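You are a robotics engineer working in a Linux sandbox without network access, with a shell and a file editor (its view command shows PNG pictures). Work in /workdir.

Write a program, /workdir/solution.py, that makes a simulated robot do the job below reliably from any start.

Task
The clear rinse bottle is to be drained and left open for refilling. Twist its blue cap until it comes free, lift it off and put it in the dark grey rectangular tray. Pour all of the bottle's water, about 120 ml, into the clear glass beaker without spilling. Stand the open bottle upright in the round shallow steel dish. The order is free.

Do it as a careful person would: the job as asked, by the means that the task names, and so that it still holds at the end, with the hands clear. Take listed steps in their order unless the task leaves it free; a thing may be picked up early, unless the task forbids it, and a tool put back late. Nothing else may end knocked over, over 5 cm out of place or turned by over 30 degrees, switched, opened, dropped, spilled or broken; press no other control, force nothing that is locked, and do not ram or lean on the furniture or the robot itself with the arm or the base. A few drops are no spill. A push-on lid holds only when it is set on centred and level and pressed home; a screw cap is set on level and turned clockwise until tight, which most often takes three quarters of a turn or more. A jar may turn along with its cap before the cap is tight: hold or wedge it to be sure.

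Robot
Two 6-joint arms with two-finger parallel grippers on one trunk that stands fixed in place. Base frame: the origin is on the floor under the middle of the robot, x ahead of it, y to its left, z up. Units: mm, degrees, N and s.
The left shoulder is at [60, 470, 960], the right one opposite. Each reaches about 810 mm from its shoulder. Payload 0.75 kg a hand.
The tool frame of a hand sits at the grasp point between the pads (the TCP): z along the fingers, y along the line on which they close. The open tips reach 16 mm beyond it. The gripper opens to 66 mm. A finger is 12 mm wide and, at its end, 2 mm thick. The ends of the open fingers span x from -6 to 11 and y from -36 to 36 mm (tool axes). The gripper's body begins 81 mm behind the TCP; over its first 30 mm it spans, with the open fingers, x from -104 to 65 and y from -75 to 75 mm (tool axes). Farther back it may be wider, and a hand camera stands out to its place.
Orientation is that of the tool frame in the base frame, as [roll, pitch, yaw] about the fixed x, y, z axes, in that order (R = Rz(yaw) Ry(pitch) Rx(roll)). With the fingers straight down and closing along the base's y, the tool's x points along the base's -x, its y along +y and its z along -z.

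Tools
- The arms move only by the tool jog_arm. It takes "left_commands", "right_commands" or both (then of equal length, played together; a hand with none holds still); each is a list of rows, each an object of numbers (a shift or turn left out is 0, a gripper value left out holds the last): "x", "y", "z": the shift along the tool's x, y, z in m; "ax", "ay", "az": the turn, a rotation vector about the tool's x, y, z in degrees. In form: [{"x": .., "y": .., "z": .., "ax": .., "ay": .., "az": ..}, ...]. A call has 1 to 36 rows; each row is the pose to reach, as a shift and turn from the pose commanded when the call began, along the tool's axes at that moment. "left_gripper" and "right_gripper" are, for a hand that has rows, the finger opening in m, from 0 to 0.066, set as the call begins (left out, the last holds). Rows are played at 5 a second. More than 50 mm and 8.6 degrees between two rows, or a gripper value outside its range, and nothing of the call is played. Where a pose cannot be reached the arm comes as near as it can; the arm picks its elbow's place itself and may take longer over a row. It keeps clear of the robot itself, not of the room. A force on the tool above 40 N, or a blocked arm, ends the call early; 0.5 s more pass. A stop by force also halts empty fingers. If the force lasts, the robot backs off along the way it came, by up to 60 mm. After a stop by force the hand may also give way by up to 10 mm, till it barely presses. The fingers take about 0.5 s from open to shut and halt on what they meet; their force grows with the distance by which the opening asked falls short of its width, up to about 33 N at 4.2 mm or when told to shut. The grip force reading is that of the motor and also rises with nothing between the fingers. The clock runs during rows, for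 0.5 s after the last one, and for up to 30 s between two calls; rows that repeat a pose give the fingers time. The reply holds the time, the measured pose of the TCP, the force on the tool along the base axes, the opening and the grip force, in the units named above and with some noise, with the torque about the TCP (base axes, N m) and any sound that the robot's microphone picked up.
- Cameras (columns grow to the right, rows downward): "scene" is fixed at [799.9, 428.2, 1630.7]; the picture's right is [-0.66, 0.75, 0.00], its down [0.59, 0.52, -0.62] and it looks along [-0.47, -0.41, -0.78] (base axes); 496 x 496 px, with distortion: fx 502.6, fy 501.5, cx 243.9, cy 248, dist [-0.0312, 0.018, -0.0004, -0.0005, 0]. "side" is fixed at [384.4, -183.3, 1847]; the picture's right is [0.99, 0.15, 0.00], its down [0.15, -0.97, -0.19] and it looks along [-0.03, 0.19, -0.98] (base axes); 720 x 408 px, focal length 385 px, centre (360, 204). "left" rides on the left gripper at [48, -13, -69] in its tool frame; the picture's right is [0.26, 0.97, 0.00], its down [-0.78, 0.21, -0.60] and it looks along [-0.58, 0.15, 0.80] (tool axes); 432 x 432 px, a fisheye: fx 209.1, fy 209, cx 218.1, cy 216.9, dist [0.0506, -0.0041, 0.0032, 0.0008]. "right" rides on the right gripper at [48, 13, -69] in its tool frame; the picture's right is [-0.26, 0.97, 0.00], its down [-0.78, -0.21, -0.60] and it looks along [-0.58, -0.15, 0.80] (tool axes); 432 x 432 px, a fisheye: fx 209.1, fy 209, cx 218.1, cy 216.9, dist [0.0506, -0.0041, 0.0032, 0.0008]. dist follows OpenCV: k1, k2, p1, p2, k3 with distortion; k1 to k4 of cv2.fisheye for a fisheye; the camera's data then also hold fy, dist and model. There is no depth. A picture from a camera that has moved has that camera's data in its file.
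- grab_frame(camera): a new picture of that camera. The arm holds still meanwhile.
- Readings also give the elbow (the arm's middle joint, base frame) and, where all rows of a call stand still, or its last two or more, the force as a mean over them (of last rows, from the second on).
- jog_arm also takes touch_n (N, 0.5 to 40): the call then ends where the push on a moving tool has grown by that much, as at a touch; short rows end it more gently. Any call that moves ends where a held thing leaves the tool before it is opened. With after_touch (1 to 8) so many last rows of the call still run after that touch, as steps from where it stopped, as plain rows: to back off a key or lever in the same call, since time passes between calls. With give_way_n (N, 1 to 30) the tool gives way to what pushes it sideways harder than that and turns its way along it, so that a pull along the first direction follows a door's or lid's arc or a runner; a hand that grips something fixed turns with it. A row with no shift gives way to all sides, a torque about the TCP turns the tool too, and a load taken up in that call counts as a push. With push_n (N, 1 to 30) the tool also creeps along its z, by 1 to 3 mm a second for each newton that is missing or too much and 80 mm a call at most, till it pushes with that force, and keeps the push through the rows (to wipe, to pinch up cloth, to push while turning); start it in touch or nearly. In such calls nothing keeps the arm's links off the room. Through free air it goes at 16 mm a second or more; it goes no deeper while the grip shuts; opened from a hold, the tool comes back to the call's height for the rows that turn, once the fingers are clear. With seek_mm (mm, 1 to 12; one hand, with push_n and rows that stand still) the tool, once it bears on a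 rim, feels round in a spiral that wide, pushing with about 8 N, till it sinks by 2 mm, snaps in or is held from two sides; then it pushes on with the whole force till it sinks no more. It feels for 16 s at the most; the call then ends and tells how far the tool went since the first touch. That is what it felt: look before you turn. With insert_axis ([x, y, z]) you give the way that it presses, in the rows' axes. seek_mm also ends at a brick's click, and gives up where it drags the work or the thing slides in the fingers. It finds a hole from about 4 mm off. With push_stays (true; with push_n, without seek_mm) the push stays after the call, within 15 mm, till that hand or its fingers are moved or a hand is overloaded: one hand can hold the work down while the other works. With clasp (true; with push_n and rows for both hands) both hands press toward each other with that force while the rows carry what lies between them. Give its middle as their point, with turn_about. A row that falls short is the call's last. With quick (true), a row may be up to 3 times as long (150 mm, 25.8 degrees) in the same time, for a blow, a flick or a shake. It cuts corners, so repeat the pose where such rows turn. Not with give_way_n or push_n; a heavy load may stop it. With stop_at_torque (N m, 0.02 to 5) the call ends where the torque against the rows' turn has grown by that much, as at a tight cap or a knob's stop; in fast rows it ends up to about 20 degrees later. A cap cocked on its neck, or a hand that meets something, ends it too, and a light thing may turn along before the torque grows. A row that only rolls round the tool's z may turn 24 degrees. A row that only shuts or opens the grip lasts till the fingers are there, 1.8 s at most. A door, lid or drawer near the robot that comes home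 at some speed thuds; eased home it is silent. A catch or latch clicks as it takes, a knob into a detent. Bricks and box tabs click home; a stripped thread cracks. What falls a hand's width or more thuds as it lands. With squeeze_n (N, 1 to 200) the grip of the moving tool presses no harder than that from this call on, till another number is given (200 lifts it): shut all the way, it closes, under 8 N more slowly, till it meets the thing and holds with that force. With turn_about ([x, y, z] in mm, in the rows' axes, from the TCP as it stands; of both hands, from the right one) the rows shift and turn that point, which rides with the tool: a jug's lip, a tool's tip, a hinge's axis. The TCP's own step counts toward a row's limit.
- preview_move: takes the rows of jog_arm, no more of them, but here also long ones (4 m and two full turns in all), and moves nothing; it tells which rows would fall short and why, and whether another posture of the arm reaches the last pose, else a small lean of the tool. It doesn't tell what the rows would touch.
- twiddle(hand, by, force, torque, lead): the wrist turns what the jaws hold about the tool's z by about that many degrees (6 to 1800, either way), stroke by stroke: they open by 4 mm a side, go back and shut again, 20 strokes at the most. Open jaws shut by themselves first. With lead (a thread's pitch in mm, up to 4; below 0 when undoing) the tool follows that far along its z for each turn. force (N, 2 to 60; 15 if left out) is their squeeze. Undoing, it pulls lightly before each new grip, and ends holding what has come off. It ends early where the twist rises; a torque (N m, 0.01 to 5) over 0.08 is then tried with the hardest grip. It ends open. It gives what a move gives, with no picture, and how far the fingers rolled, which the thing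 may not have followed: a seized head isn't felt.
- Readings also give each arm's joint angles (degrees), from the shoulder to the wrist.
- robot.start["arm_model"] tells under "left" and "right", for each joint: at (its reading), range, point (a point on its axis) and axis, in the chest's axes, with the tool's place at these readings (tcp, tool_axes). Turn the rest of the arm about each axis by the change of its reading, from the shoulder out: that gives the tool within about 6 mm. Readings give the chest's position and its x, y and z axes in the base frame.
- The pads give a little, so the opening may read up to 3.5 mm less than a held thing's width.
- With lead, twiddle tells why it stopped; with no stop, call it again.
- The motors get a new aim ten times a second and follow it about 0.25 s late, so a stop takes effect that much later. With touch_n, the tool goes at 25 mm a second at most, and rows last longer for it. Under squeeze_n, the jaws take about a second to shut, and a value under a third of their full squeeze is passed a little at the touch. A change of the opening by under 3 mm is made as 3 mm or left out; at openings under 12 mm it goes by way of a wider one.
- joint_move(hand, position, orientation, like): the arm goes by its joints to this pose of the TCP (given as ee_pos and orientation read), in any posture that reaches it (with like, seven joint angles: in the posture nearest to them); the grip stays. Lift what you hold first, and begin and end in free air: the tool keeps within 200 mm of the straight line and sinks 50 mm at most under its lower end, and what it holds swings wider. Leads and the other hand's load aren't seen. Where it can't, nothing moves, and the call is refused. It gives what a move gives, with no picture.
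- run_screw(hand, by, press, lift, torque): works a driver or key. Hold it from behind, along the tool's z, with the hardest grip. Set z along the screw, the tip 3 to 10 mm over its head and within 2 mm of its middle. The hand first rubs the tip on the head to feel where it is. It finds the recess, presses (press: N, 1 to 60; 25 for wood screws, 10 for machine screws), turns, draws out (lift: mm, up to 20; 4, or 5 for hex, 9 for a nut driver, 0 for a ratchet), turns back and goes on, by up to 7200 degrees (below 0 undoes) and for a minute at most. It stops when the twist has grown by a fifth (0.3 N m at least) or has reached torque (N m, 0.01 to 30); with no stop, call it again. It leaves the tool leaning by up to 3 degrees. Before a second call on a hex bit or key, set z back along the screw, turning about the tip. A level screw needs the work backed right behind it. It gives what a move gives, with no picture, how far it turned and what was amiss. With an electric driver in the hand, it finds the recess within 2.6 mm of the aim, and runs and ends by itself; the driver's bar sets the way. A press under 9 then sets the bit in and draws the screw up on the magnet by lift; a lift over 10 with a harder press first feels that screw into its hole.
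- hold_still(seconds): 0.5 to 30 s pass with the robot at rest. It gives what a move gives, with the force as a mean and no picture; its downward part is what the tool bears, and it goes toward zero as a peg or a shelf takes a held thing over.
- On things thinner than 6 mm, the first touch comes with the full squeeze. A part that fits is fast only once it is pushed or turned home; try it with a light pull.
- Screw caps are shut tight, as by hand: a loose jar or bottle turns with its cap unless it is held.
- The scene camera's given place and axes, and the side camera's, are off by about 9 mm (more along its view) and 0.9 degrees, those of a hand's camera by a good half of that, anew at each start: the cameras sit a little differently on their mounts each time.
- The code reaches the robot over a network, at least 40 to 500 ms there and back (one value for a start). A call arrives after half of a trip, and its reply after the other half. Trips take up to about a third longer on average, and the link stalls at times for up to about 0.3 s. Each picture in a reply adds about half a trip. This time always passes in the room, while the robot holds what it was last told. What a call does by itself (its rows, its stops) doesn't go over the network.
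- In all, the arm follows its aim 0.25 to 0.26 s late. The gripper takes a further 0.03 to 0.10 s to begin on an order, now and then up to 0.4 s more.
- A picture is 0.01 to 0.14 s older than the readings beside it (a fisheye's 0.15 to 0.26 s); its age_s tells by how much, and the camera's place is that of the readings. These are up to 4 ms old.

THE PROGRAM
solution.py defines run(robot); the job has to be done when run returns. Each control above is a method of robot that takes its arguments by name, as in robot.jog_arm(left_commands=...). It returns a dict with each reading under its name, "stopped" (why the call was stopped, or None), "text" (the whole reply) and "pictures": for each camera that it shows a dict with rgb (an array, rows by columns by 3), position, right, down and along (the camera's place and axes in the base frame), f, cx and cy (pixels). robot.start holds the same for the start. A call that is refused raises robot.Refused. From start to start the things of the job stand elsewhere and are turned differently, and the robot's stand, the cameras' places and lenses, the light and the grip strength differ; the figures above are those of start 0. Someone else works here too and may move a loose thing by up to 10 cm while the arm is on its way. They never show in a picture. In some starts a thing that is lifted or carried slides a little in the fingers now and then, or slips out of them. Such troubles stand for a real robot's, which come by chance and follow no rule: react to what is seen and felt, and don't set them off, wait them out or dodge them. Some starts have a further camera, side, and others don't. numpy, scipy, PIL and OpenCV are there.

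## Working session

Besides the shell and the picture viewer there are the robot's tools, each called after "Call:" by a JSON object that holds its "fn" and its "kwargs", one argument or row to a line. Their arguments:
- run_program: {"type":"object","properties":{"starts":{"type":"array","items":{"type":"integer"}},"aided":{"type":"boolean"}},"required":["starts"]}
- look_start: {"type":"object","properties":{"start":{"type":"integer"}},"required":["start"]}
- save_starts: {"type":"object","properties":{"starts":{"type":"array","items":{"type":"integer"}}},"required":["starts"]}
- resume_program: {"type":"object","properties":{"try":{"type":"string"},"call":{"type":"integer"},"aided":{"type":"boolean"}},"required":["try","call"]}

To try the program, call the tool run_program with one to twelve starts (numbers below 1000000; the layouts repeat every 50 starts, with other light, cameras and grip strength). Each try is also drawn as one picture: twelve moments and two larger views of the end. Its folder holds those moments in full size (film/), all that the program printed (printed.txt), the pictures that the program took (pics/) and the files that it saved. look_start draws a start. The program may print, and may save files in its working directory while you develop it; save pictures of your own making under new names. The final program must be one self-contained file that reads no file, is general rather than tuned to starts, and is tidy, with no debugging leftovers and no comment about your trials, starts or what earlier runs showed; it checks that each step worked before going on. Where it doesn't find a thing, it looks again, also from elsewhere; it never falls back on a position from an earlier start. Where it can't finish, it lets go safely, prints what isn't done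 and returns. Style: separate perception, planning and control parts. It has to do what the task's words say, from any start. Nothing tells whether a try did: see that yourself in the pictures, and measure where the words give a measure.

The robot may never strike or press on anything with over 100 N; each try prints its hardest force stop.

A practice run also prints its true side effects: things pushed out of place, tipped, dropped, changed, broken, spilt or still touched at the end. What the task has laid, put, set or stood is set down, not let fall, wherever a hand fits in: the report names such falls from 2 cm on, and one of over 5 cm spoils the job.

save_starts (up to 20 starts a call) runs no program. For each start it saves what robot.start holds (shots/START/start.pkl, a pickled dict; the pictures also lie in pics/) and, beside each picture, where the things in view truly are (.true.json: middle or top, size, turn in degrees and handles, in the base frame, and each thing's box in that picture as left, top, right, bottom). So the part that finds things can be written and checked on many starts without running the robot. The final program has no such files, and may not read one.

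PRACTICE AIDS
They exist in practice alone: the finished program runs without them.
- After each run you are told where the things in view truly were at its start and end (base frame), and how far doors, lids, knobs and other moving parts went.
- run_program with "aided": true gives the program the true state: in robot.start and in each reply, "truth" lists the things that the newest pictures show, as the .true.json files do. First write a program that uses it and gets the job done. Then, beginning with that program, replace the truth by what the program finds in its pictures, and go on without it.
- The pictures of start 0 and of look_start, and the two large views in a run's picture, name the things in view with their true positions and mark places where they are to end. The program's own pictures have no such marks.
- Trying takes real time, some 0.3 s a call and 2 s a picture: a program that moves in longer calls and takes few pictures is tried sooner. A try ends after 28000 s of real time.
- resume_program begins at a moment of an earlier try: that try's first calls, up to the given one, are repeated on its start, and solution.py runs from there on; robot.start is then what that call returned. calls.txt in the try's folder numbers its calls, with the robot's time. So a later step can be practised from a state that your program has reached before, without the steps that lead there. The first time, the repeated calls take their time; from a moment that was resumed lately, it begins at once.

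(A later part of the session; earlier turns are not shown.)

View /workdir/runs/048_start170/film.png

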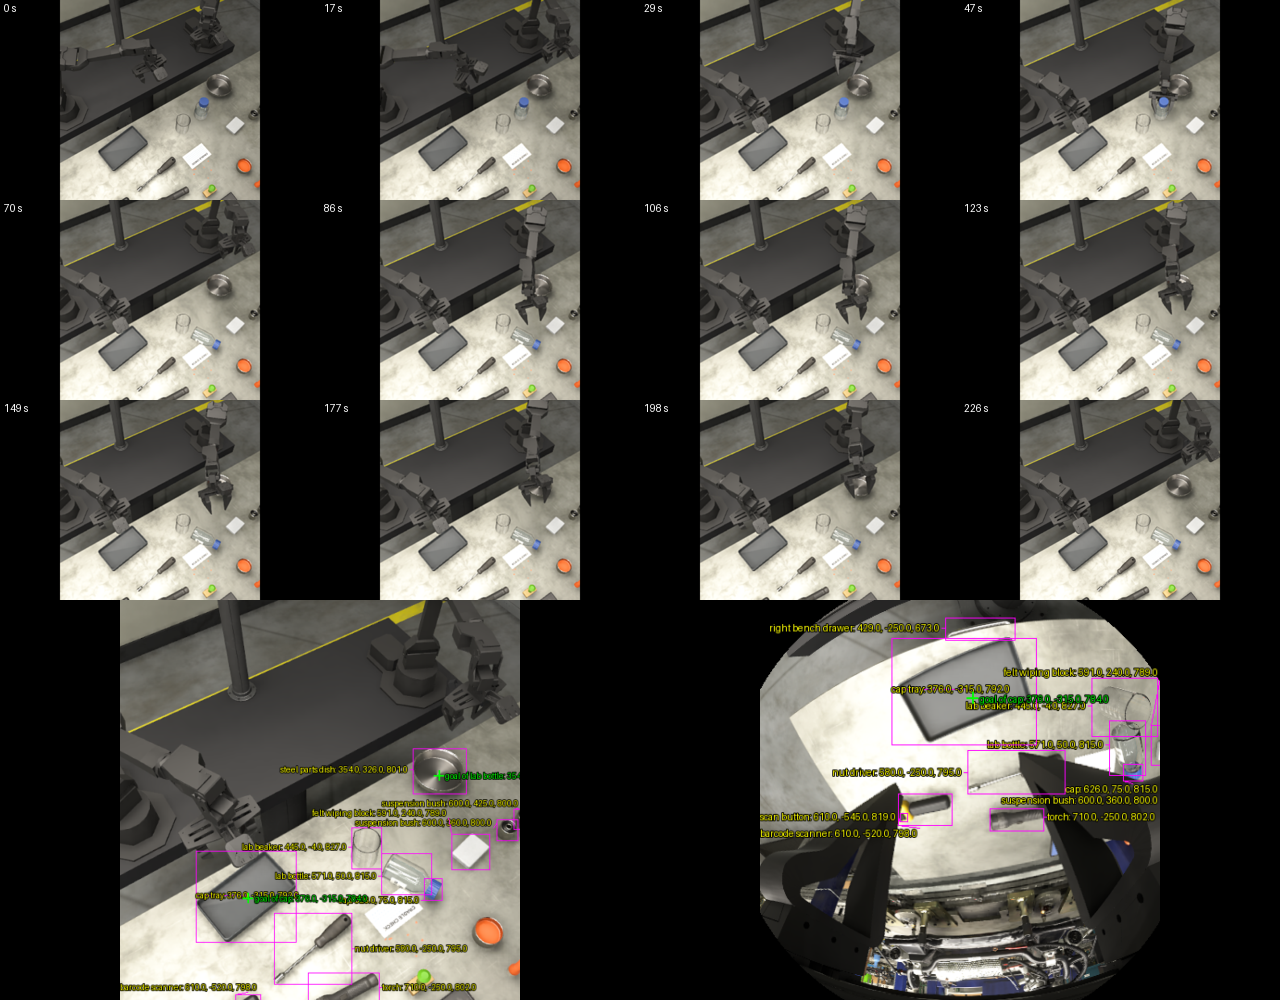

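```bash
cd /workdir && sed -n 100,185p src/60_job.py; cat src/50_arm.py src/55_scout.py
```

```text
        else:
            left.grip(Arm.OPEN)
            left.load = 0.0
            left.rise(1040)
            left.park()

    def give_up(self):
        """Set down what the hands hold."""
        if self.cap == "in the hand":
            self.attempt(self.put_cap_aside)
        if self.hold:
            self.attempt(self.put_bottle_aside)

    def survey(self):
        self.scout.survey()
        self.surveyed = True

    def obstacles(self, *shapes):
        return [(self.map[shape], shape.radius + 3) for shape in shapes if shape in self.map]

    # ---- the bottle

    def take_bottle(self):
        """Come down round the bottle with level fingers, looking at it all the way, and lift it."""
        left, top = self.left, self.bottle
        if self.scout.find_any(left, (CAP, LYING_BOTTLE) if top is CAP else (top,), 220, (BEAKER,), veer=20) is not top:
            return self.shift_bottle(LYING_BOTTLE)
        place, obstacles = self.map[top], self.obstacles(BEAKER, DISH)
        heading = best_heading(left, place, obstacles)
        if top is CAP and room_for_grasp(left, place, heading, obstacles) < 2:
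            return self.shift_bottle(CAP)
        left.swing(*side_pose(place, heading, 90, top.z + 135))
        for back, up in ((90, 80), (45, 50), (-10, 40)):
            left.settle(*side_pose(self.map[top], heading, back, top.z + up))
            view = left.look()
            there = self.map.observe(view, top) or top is not CAP or self.map.confirms(view, top)
            if not there or gap(self.map[top], place) > 25:
                raise Trouble("the bottle is not where it was")
        foot = at_height(self.map[top], TABLE_Z)
        p, R = grasp_pose(foot, heading)
        left.settle(at_height(p, top.z + 5), R, step=12)
        if top is CAP and not cap_shows(left.look(), self.map[top]):
            raise Trouble("the bottle is not where it was")
        left.glide(p, R, step=6)
        if not 55 < left.grip(0) < 65.5:
            raise Trouble("the bottle is not between the fingers")
        p, R = left.pose
        self.hold = Hold((p, R), foot - R[:, 1] * ((foot - p) @ R[:, 1]) + UP * BOTTLE_HEIGHT, left.width)
        left.load = self.EMPTY_KG if self.poured else self.FULL_KG
        self.map.forget(top)
        left.glide(p + UP * (CARRY_Z - foot[2]), step=12)
        self.check_hold()

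    def shift_bottle(self, shape):
        """Carry the closed bottle by its cap, just clear of the bench, to where the left hand has room to take it.

        It is held so lightly that it swivels between the pads, so a fallen bottle comes to hang upright.
        """
        first = at_height(self.map[shape], CAP.z)
        target = roomy_spot(self.left, first, self.obstacles(BEAKER, DISH, TRAY))
        arm = self.left if first[1] + target[1] > 0 else self.right
        R = overhead_axes(arm, target, first)
        self.left.park()
        self.pinch_cap(arm, shape, DEEP_CAP_GRIP, squeeze=self.LIGHT_SQUEEZE)
        self.map.forget(shape)
        arm.load = self.FULL_KG
        arm.glide(at_height(arm.pose[0], CAP.z + 20), step=8, learn=False)
        arm.glide(target + UP * 20 - R @ DEEP_CAP_GRIP, R, step=8, spin=4)
        arm.lower(target - R @ DEEP_CAP_GRIP, R)
        arm.grip(Arm.OPEN)
        arm.load = 0.0
        self.map.expect(CAP, target)
        arm.rise(1000)
        arm.park()

    def check_hold(self):
        self.hold.feel(self.left.width)
        if self.hold.by_neck:
            raise Trouble("the bottle has slipped")

    def refit_hold(self, sighting, below_mouth):
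        """Take in the right camera's sighting of a point on the held bottle's axis."""
        left = self.left
        expected, axis = self.hold.placed(left.pose, below_mouth)
        place = self.map.tie(sighting, left.eye, left.reading, expected, self.hold.blur())
        self.hold.refit(left.pose, place + below_mouth * axis)


# --------------------------------------------------------------------------- control: the arms

class Link:
    """The robot and its newest readings."""

    def __init__(self, robot):
        self.robot = robot
        self.readings = dict(robot.start)

    def call(self, name, **arguments):
        try:
            reply = getattr(self.robot, name)(**arguments)
        except self.robot.Refused as refusal:
            raise Refusal(f"{name} was refused: {refusal}") from refusal
        self.readings.update(reply)
        return reply


class Arm:
    """Moves one arm by true poses, allowing for its joint offsets and for the friction in its soft joints."""
    # Reading less aim (degrees) after a joint has turned up (first row) or down: at no load, and per N m.
    LAG = np.array([[-0.2, -0.4, 0, -0.15, -0.2, -0.2, -0.25], [0.2, 0.85, 0, 0.35, 0.2, 0.3, 0.25]])
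    LAG_PER_OWN = np.array([[0, 0.075, 0, 0.0, 0, 0.1, 0], [0, 0.21, 0, 0.12, 0, 0.3, 0]])
    LAG_PER_HELD = np.array([[0, 0.45, 0, 0.5, 1.5, 1.0, 3.0], [0, 0.7, 0, 0.65, 1.5, 1.2, 3.0]])
    LEARNING = np.array([0.4, 0.6, 0, 0.4, 0.1, 0.3, 0.1])
    OPEN = 66.0

    def __init__(self, link, name):
        self.link, self.name = link, name
        start = link.robot.start
        self.model = ArmModel(start["arm_model"][name], np.array(start["chest position"], float))
        self.eye = Eye(self.model)
        self.waiting_pose = np.array([400.0, 300 if name == "left" else -330, 1100]), tool_axes(0, 90)
        self.learnt = np.zeros((2, 7))
        self.load = 0.0
        self.held_cap = None  # its middle, in the tool's axes
        self.free_bend = 60.0  # with its elbow bent more than this, the arm can fold in one go
        self.aim = self.reading
        self.mount_score = 0.0

    @property
    def reading(self):
        return np.array(self.link.readings[self.name + "_joint angles"], float)

    @property
    def width(self):
        return self.link.readings[self.name + "_width"]

    @property
    def joints(self):
        return self.reading + self.eye.errors[:7]

    @property
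    def pose(self):
        return self.model.forward(self.joints)

    @property
    def bend(self):
        return self.joints[3] - self.model.crank

    def lag(self, q):
        own, held = self.model.torques(q)
        return self.LAG + self.LAG_PER_OWN * own + self.LAG_PER_HELD * held * self.load + self.learnt

    def heading_to(self, point):
        return bearing(point - self.model.shoulder)

    def solve(self, p, R, near=None, least_bend=8.0):
        """True joint angles for a pose, or None. Without `near`, a level hand gets its wrist bent up, any other down."""
        low, high = self.model.range.T + self.eye.errors[:7]
        found = [q for q in self.model.inverse(p, R)
                 if np.all((q > low + 3) & (q < high - 3) | (low == high)) and q[3] - self.model.crank > least_bend]
        if near is None:
            return min(found, default=None, key=lambda q: q[5] if R[2, 2] > -0.4 else abs(q[4]))
        return min(found, default=None, key=lambda q: np.abs(q - near).sum())

    def posture(self, p, R, near=None):
        q = self.solve(p, R, near)
        if q is None:
            raise Trouble(f"the {self.name} arm cannot reach {np.round(p)}")
        return q

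    def row(self, start, aim):
        """Shift (m) and turn (degrees) from one joint aim to another, in the first one's tool axes."""
        (p0, R0), (p, R) = self.model.forward(start), self.model.forward(aim)
        return np.r_[(p - p0) @ R0 / 1000, to_rotvec(R0.T @ R)]

    def aim_at(self, q):
        """Go to a true posture by the joints; returns why the robot stopped, if it did."""
        aim = q - self.eye.errors[:7] - self.lag(q).mean(0)
        place, axes = self.model.forward(aim)
        stopped = self.link.call("joint_move", hand=self.name, position=place.tolist(), like=aim.tolist(),
                                 orientation=Rotation.from_matrix(axes).as_euler("xyz", degrees=True).tolist())["stopped"]
        self.aim = self.reading if stopped else aim
        return stopped

    def halt(self, why):
        """After a stop the robot's aim is unknown: set it anew where the arm stands, and report."""
        self.aim = self.reading
        self.aim_at(self.joints)
        raise (ForceStop if "force" in why else Trouble)(f"the {self.name} arm was {why.split(';')[0]}")

    def send(self, aims, **grip):
        """Play these joint aims, a row each."""
        steps = []
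        for start, aim in zip([self.aim] + aims, aims):
            row = self.row(start, aim)
            count = int(max(np.linalg.norm(row[:3]) / 0.046, np.linalg.norm(row[3:]) / 8.2)) + 1
            steps += list(np.linspace(start, aim, count + 1)[1:])
        for part in np.array_split(steps, (len(steps) + 35) // 36):
            rows = [dict(zip(("x", "y", "z", "ax", "ay", "az"), self.row(self.aim, aim).tolist())) for aim in part]
            stopped = self.link.call("jog_arm", **{self.name + "_commands": rows}, **grip)["stopped"]
            if stopped:
                self.halt(stopped)
            self.aim = part[-1]

    def thread(self, postures, step, spin):
        """Even, eased steps along a chain of postures: at most `step` mm and `spin` degrees each."""
        chain = np.array([self.joints] + list(postures))
        places = np.array([self.model.forward(q)[0] for q in chain])
        turns = np.abs(np.diff(chain, axis=0))
        costs = np.max([np.linalg.norm(np.diff(places, axis=0), axis=1) / step,
                        turns.sum(1) / (1.6 * spin), turns.max(1) / spin], axis=0)
        along = np.r_[0, np.cumsum(costs + 1e-6)]
        t = np.linspace(0, 1, int(1.3 * along[-1]) + 3)[1:]
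        t = along[-1] * (t - 0.3 * np.sin(2 * np.pi * t) / (2 * np.pi))
        return np.array([np.interp(t, along, column) for column in chain.T]).T

    def trace(self, postures, step, spin, learn=False):
        """Run through true postures, each joint aimed ahead by its lag.

        The aims end in the middle of the friction's play, where the joints do not creep.
        """
        path, last = self.thread(postures, step, spin) - self.eye.errors[:7], self.reading
        away = np.abs(path - last) > 0.12
        moves, backward = away.any(0), (path[away.argmax(0), range(7)] < last).astype(int)
        aims = []
        for q in path:
            for j in np.flatnonzero(np.abs(q - last) > 0.12):
                backward[j], last[j] = q[j] < last[j], q[j]
            lag = self.lag(q)
            aims.append(q - np.where(moves, lag[backward, range(7)], lag.mean(0)))
        self.send(aims + aims[-1:] * 2 + [q - lag.mean(0)])
        if learn:
            self.learnt[backward, range(7)] += moves * self.LEARNING * np.clip(self.reading - q, -1.0, 1.0)
            self.learnt = np.clip(self.learnt, -1.2, 1.2)

    def fold(self, goal, stair, step=25.0, spin=6.0):
        """Go to a posture with shoulder and elbow taking turns, the hand's pitch kept meanwhile.

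        When both fold the arm at once, their friction reads as a force on the tool that can reach the limit.
        """
        start = self.joints
        count = int(np.abs(goal - start)[[1, 3]].min() / stair) + 1
        for q in np.linspace(start, goal, count + 1)[1:]:
            raised = self.joints + SHOULDER * (q[1] - self.joints[1])
            p, R = self.model.forward(raised)
            kept = self.solve(p + (self.pose[1] - R)[:, 2] * self.model.hand, self.pose[1], self.joints)
            self.trace([raised if kept is None or np.abs(kept - raised).max() > 25 else kept], step, spin)
            self.trace([q], step, spin)

    def follow(self, postures, step=25.0, spin=6.0, learn=True):
        """Run through true postures; a move that friction has stopped is finished by folding."""
        try:
            self.trace(postures, step, spin, learn)
        except ForceStop:
            change = postures[-1] - self.joints
            if change[1] > -0.5 or abs(change[6] + change[4]) > 45:
                raise
            self.free_bend = min(85.0, max(self.free_bend, self.bend + 15))
            self.fold(postures[-1], 8.0 if step > 15 else 1.5, step, spin)

    def glide(self, p, R=None, step=25.0, spin=6.0, learn=True):
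        """Go straight to a pose."""
        p0, R0 = self.pose
        change = np.zeros(3) if R is None else to_rotvec(R @ R0.T)
        count = int(max(np.linalg.norm(p - p0) / 20, np.linalg.norm(change) / 8)) + 1
        postures = [self.joints]
        for share in np.arange(1, count + 1) / count:
            postures.append(self.posture(p0 + (p - p0) * share, from_rotvec(change * share) @ R0, postures[-1]))
        if np.abs(np.diff(postures, axis=0)).max() > 100:
            raise Trouble(f"the {self.name} wrist would have to flip on its way")
        self.follow(postures[1:], step, spin, learn)

    def settle(self, p, R, step=25.0, spin=6.0, within=1.8):
        """Glide to a pose and take up what is left over."""
        for _ in range(3):
            self.glide(p, R, step, spin)
            if np.linalg.norm(self.pose[0] - p) < within:
                break

    def swing(self, p, R):
        """Go by the joints, in free air and with nothing that could spill."""
        q = self.posture(p, R)
        try:
            stopped = self.aim_at(q)
        except Refusal:
            stopped = self.aim_at(self.posture(*self.waiting_pose)) or self.aim_at(q)
        if stopped:
            self.aim_at(self.joints)
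            self.free_bend = min(85.0, max(self.free_bend, self.bend + 15))
            self.draw_in()
            if stopped := self.aim_at(q):
                self.halt(stopped)

    def rise(self, z):
        """Go up to a height: straight where the arm can, else by its shoulder."""
        p, R = self.pose
        if p[2] < z - 5 and self.solve(at_height(p, z), R, self.joints) is not None:
            self.glide(at_height(p, z), step=12, learn=False)
        elif p[2] < z - 5:
            lift = np.degrees((z - p[2]) / gap(p, self.model.shoulder))
            self.follow([self.joints - SHOULDER * lift - ELBOW * 0.8], 12, learn=False)

    def lower(self, p, R, start=10.0):
        """Let a held thing down to where it should rest at tool place p, and on till the arm feels it stand."""
        self.settle(p + UP * start, R, step=10, within=2.5)
        for height in np.r_[np.arange(start - 7, 8, -7), np.arange(2.0, -23, -4)]:
            self.glide(p + UP * height, R, learn=False)
            reached = self.pose[0][2] - p[2]
            if reached - height > 5.0 and reached > 19:
                raise Trouble("something is in the way of the held thing")
            if reached - height > 3.0 and height < 0:
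                return
        raise Trouble("nothing was felt under the held thing")

    def draw_in(self):
        """Bring a stretched arm nearer, rising a little."""
        if self.bend < self.free_bend - 2:
            more = self.free_bend + 3 - self.bend
            way = ELBOW - 0.62 * SHOULDER - 0.38 * WRIST * np.cos(np.radians(self.joints[4]))
            self.fold(self.joints + more * way, 9.0)

    def park(self):
        """Go to the waiting place over the arm's own side of the bench."""
        self.draw_in()
        self.swing(*self.waiting_pose)

    def grip(self, width, squeeze=200):
        self.send([self.aim] * (3 if squeeze == 200 else 8), **{self.name + "_gripper": width / 1000}, squeeze_n=squeeze)
        return self.width

    def look(self):
        """A picture from the hand camera, placed by the calibrated arm."""
        view = View(self.link.call("grab_frame", camera=self.name)["pictures"][self.name])
        if self.mount_score < 0.6 and self.width > self.OPEN - 2:
            readings = self.link.readings
            axes = Rotation.from_euler("xyz", readings[self.name + "_orientation"], degrees=True).as_matrix()
            *mount, score = fit_mount(view, np.array(readings[self.name + "_ee_pos"]), axes, self.width)
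            if score > self.mount_score:
                self.eye.mount, self.mount_score = mount, score
        view.eye, view.reading = self.eye, self.reading
        view.origin, view.axes = self.eye.pose(view.reading)
        view.hide_fingers(*self.pose, self.width)
        if self.held_cap is not None:
            self.measure_cap(view)
        return view

    def measure_cap(self, view):
        """See how the held cap sits between the fingers, and leave it out of the view."""
        p, R = self.pose
        cap = track_cap(view, p + R @ self.held_cap, -R[:, 2])
        if cap.quality > 0.6:
            self.held_cap = (cap.place - p) @ R
        for z in (-CAP.height / 2, 0, CAP.height / 2):
            view.hide(p + R @ self.held_cap + arc(CAP.radius + 1, z, step=30) @ cap.axes.T)


# --------------------------------------------------------------------------- control: looking for things

class Scout:
    """Points the hand cameras at the bench and keeps the map up to date."""
    ROUND = np.array([[400, 80], [380, 300], [540, 120], [310, 120], [520, 380], [300, 400], [420, -40], [560, -20]])

    def __init__(self, left, right):
        self.left, self.right = left, right
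        self.map = Map([left.eye, right.eye])

    @staticmethod
    def turn_to(arm, target, distance, veer=0.0, steepest=90):
        """Point the camera at a place as steeply as the arm can; tells whether it could."""
        for dip in range(steepest, 39, -10):
            pose = viewpoint(arm, target, distance, dip, veer)
            if arm.solve(*pose, least_bend=52.0) is not None:
                arm.swing(*pose)
                return True
        return False

    def gaze(self, arm, target, distance, shapes, veer=0.0):
        """Look at a place; returns the sightings of these things."""
        return self.map.observe(arm.look(), *shapes) if self.turn_to(arm, target, distance, veer) else {}

    def find_any(self, arm, shapes, distance, also=(), veer=0.0):
        """Look from near by at a thing that has one of these shapes, and tell which.

        If it is not about where it was, search the arm's side of the bench.
        """
        for place in [None, *self.ROUND * (1, 1 if arm is self.left else -1)]:
            if place is not None:
                self.gaze(arm, at_height(place, max(shapes[0].z, BEAKER.z)), 280, shapes, veer)
            for shape in shapes:
                if shape in self.map and shape in self.gaze(arm, self.map[shape], distance, (shape, *also), veer):
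                    self.map.forget(*(other for other in shapes if other is not shape))
                    return shape
                self.map.forget(shape)
        raise Trouble(f"the {shapes[0].name} was not found")

    def find(self, arm, shape, distance, also=(), veer=0.0):
        return self.map[self.find_any(arm, (shape,), distance, also, veer)]

    def survey(self):
        """Find all four things. Seeing each from several sides also calibrates the arms."""
        left, right = self.left, self.right
        right.park()
        left.park()
        self.map.observe(left.look(), CAP, DISH)
        self.gaze(left, np.array([400.0, 60.0, CAP.z]), 270, (CAP, BEAKER), veer=20)
        self.map.observe(right.look(), TRAY, BEAKER)
        self.find(left, DISH, 270)
        left.park()
        self.gaze(right, np.array([400.0, -60.0, BEAKER.z]), 300, (CAP, BEAKER, TRAY), veer=-20)
        self.find(right, BEAKER, 220, (CAP,), veer=30)
        self.find(right, TRAY, 300, (BEAKER,), veer=-30)
        right.park()
```

```bash
cd /workdir && cat mock.py | head -80; cat mk.sh; sed -n 1,125p src/10_geom.py
```

```text
"""Kinematic dry run: reach, visibility and logic on all layouts.  mock.py [-v] [-m thing] starts"""
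import sys,glob,pickle,builtins,traceback
from truth import truth,start as start_of
for f in sorted(glob.glob('src/*.py')): exec(compile(open(f).read(),f,'exec'))
np.set_printoptions(precision=0,suppress=True,linewidth=200)
args=sys.argv[1:]; V='-v' in args; args=[a for a in args if a!='-v']; MOVE=None
if '-m' in args: i=args.index('-m'); MOVE=args[i+1]; del args[i:i+2]
import os; FIRST_TEST=6; TRACE=os.environ.get('TRACE')
def log(*a):
    if V: builtins.print(*a)
OUT=[]
def print(*a): OUT.append(' '.join(map(str,a)))
class W: pass
class Robot:
    class Refused(Exception): pass
    def __init__(s,n): s.start=start_of(n)
    def hold_still(s,**k): return {}
    def grab_frame(s,camera): return {'pictures':{camera:s.start['pictures'][camera]}}
def setq(arm,q):
    arm.link.readings[arm.name+'_joint angles']=list(q-arm.eye.errors[:7]); p,R=arm.pose
    for n,(a,loc,ax) in list(W.held.items()):
        if a is arm: W.pos[n]=p+R@loc; W.axis[n]=R@ax
    if W.capped: W.pos['cap']=W.pos['mouth']-6.5*W.axis['mouth']
    pts=p+HAND_HULL@R.T
    if 'mouth' in W.held and W.held['mouth'][0] is arm and W.job.hold: pts=np.vstack([pts,p+W.job.hold.surface()@R.T])
    b=W.pos['beaker']
    if W.step not in ('move_beaker',): note('beaker',np.hypot(np.maximum(np.hypot(*(pts-b)[:,:2].T)-35,0),np.maximum(pts[:,2]-b[2],0)).min())
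    hp=p+HAND_HULL@R.T
    note('table',hp[:,2].min()-780); note('plat',np.maximum(pts[:,0]-200,pts[:,2]-833).min())
    other=W.job.left if arm is W.job.right else W.job.right; p2,R2=other.pose
    if W.step!='unscrew':
        o=np.vstack([p2+HAND_HULL@R2.T]+([p2+W.job.hold.surface()@R2.T] if other is W.job.left and W.job.hold else []))
        if W.step!='stow_cap' or arm.pose[0][1]<-230: note('hands',np.linalg.norm(pts[:,None]-o[None],axis=2).min())
    if 'mouth' not in W.held and W.step not in('take_bottle','stand_bottle'):
        m=W.pos['mouth']; note('bottle',np.hypot(np.maximum(np.hypot(*(hp-m)[:,:2].T)-35,0),np.maximum(hp[:,2]-m[2]-6,0)).min())
    if not W.poured and not W.capped and 'mouth' in W.held and angle_between(W.axis['mouth'],UP)>62 and gap(W.pos['mouth'],b)>30: note('SPILL',0)
    own,held=arm.model.torques(arm.joints); note('weak',100*(11.45-own[1]-0.77*arm.load*held[1]))
    if angle_between(W.axis['mouth'],UP)>120: W.poured=True
def note(k,v):
    if v<W.clear.get(k,(1e9,))[0]: W.clear[k]=(round(float(v)),W.step,W.line)
def follow(s,postures,step=25,spin=6,learn=True):
    W.line=s.name[0]+':'+'>'.join(f.name for f in traceback.extract_stack() if f.filename.startswith('src/') )[8:]+str([f.lineno for f in traceback.extract_stack() if '60_' in f.filename][-1]); q0=s.joints; path=s.thread(postures,20,6); W.calls+=1
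    for a,b in zip([q0]+list(path),path):
        if b[1]-a[1]<-0.15 and b[3]-a[3]>0.15: note('retract',a[3]-s.model.crank)
        setq(s,b)
        if V and W.step==TRACE: builtins.print('   ',s.name,b,s.pose[0],round(angle_between(W.axis['mouth'],UP)))
    s.aim=s.reading
Arm.trace=follow
def aim_at(s,q): follow(s,[q])
Arm.aim_at=aim_at
def lower(s,p,R,start=10): s.glide(p+UP*start,R); s.glide(p,R)
Arm.lower=lower
def grip(s,w,squeeze=200):
    p,R=s.pose; got=w
    if w>0:
        for n in [n for n,h in W.held.items() if h[0] is s]: del W.held[n]
    else:
        for n,c,width,r in (('mouth',W.pos['mouth']-54*W.axis['mouth'],62,30),('cap',W.pos['cap'],45,18),('beaker',W.pos['beaker'],2,42)):
            if np.linalg.norm(c-p)<r:
                got=width
                if n=='cap' and W.capped:
                    W.strokes+=1
                    if W.strokes<7: break
                    W.capped=False
                W.held[n]=(s,(W.pos[n]-p)@R,W.axis[n]@R); break
    s.link.readings[s.name+'_width']=got; return got
Arm.grip=grip
VC={}
def look(s):
    import copy
    if s.name not in VC: VC[s.name]=View(s.link.robot.start['pictures'][s.name])
    v=copy.copy(VC[s.name]); v.valid=v.valid.copy(); r=s.link.robot.start; W.pics+=1
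    R=Rotation.from_euler('xyz',r[s.name+'_orientation'],degrees=True).as_matrix()
    s.eye.mount=(R.T@(v.origin-r[s.name+'_ee_pos']),R.T@v.axes)
    v.eye,v.reading=s.eye,s.reading; v.origin,v.axes=s.eye.pose(v.reading); v.hide_fingers(*s.pose,s.width); return v
Arm.look=look
KEY={Cap:'cap',Beaker:'beaker',Mouth:'mouth',Dish:'dish',Tray:'tray'}
class Sighting:
    def __init__(s,shape,view,place,axes,reaches=None,lean=None):
        n=KEY[type(shape)]; s.shape,s.view,s.place=shape,view,W.pos[n].copy(); s.axes=turn(UP,W.yaw) if n=='tray' else swing_onto(UP,W.axis[n])
#!/bin/bash
# mk.sh dev/xN.py  -> experiment;  mk.sh -> dev build;  mk.sh final -> clean build
if [ "$1" = final ]; then cat src/*.py > solution.py
elif [ -n "$1" ]; then cat src/[0-5]*.py "$1" dev/harness.py > solution.py
else cat src/*.py dev/harness.py > solution.py; fi
python3 -m py_compile solution.py && wc -l solution.py


# --------------------------------------------------------------------------- geometry

def unit(v):
    v = np.asarray(v, float)
    return v / np.linalg.norm(v)


def wrap(degrees):
    return (degrees + 180.0) % 360.0 - 180.0


def from_rotvec(degrees):
    return cv2.Rodrigues(np.radians(np.asarray(degrees, float)))[0]


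def to_rotvec(R):
    return Rotation.from_matrix(R).as_rotvec(degrees=True)


def turn(axis, degrees):
    return from_rotvec(unit(axis) * degrees)


def angle_between(a, b):
    return np.degrees(np.arccos(np.clip(unit(a) @ unit(b), -1.0, 1.0)))


def swing_onto(a, b):
    """The smallest turn that takes direction a to direction b."""
    axis = np.cross(a, b)
    return turn(axis, angle_between(a, b)) if np.linalg.norm(axis) > 1e-9 else np.eye(3)


def bearing(v):
    return np.degrees(np.arctan2(v[1], v[0]))


def level(heading):
    return np.array([np.cos(np.radians(heading)), np.sin(np.radians(heading)), 0.0])


def at_height(p, z):
    return np.array([p[0], p[1], z], float)


def gap(a, b):
    """Distance as seen from above."""
    return float(np.hypot(a[0] - b[0], a[1] - b[1]))


def tool_axes(heading, dip, roll=0.0):
    """Fingers along `heading` and `dip` below level; at roll 0 they close level, camera underneath."""
    flat = np.array([[0.0, 0.0, 1.0], [0.0, 1.0, 0.0], [-1.0, 0.0, 0.0]])
    return turn(UP, heading) @ turn([0, 1, 0], dip) @ flat @ turn(UP, roll)


def frame(first, second):
    """Axes of which the first lies along `first` and the second as near to `second` as it can."""
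    third = unit(np.cross(first, second))
    return np.c_[unit(first), np.cross(third, unit(first)), third]


class ArmModel:
    """Kinematics of one arm in the base frame; joint angles as the robot reads them."""

    def __init__(self, model, chest):
        self.range = np.array(model["range"], float)
        points = np.array(model["point"] + [model["tcp"]], float) + chest
        axes = np.array(model["axis"], float)
        for i, angle in enumerate(model["at"]):
            if np.linalg.norm(axes[i]) > 0.5:
                back = turn(axes[i], -angle)
                points[i + 1:] = (points[i + 1:] - points[i]) @ back.T + points[i]
                axes[i + 1:] = axes[i + 1:] @ back.T
        self.shoulder = points[1]
        self.upper = points[3] - points[1]
        self.fore = np.linalg.norm(points[5] - points[3])
        self.hand = np.linalg.norm(points[7] - points[5])
        self.sign = np.sign(axes[:, 2])
        self.crank = angle_between(self.upper, UP)

    def chain(self, q):
        """Joint axes, points on them, TCP and tool axes."""
        y, z = np.array([0.0, 1.0, 0.0]), UP
        R, p = np.eye(3), self.shoulder
        axes, points = np.zeros((7, 3)), np.zeros((7, 3))
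        for j, axis, link in ((0, z * self.sign[0], 0 * z), (1, y, self.upper), (3, y, z * self.fore),
                              (4, z * self.sign[4], 0 * z), (5, y, z * self.hand), (6, z * self.sign[6], 0 * z)):
            axes[j], points[j] = R @ axis, p
            R = R @ from_rotvec(axis * q[j])
            p = p + R @ link
        return axes, points, p, R

    def forward(self, q):
        return self.chain(q)[2:]

    def torques(self, q):
        """Gravity torque on each joint (N m): of the arm's own links, and of one kilogram in the hand."""
        axes, points, p, R = self.chain(q)

        def weight(place, last):
            return (np.cross(place - points, -UP * 0.00981) * axes).sum(1) * (np.arange(7) <= last)

        own = weight(points[[1, 3]].mean(0), 1) + weight(points[[3, 5]].mean(0), 3) + 0.9 * weight(p - 125 * R[:, 2], 6)
        return own, weight(p + R @ [30, 0, -20], 6)

    def inverse(self, p, R):
        """The postures (elbow up, either wrist) that give the pose, joint limits aside."""
        w = p - R[:, 2] * self.hand - self.shoulder
        a, b, dist = np.linalg.norm(self.upper), self.fore, np.linalg.norm(w)
        if not abs(a - b) < dist < a + b:
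            return []
        bend = np.degrees(np.arccos((dist ** 2 - a ** 2 - b ** 2) / (2 * a * b)))
        lift = np.degrees(np.arccos((dist ** 2 + a ** 2 - b ** 2) / (2 * a * dist)))
        q1, q3 = angle_between(w, UP) - lift - self.crank, bend + self.crank
        W = (turn(UP, bearing(w)) @ turn([0, 1, 0], q1 + q3)).T @ R
        q4, q5, q6 = bearing(W[:, 2]), angle_between(W[:, 2], UP), bearing([-W[2, 0], W[2, 1]])
        s = self.sign
        return [np.array([s[0] * bearing(w), q1, 0, q3, s[4] * wrap(q4 + half), flip * q5, s[6] * wrap(q6 + half)])
                for flip, half in ((1, 0), (-1, 180))]
```

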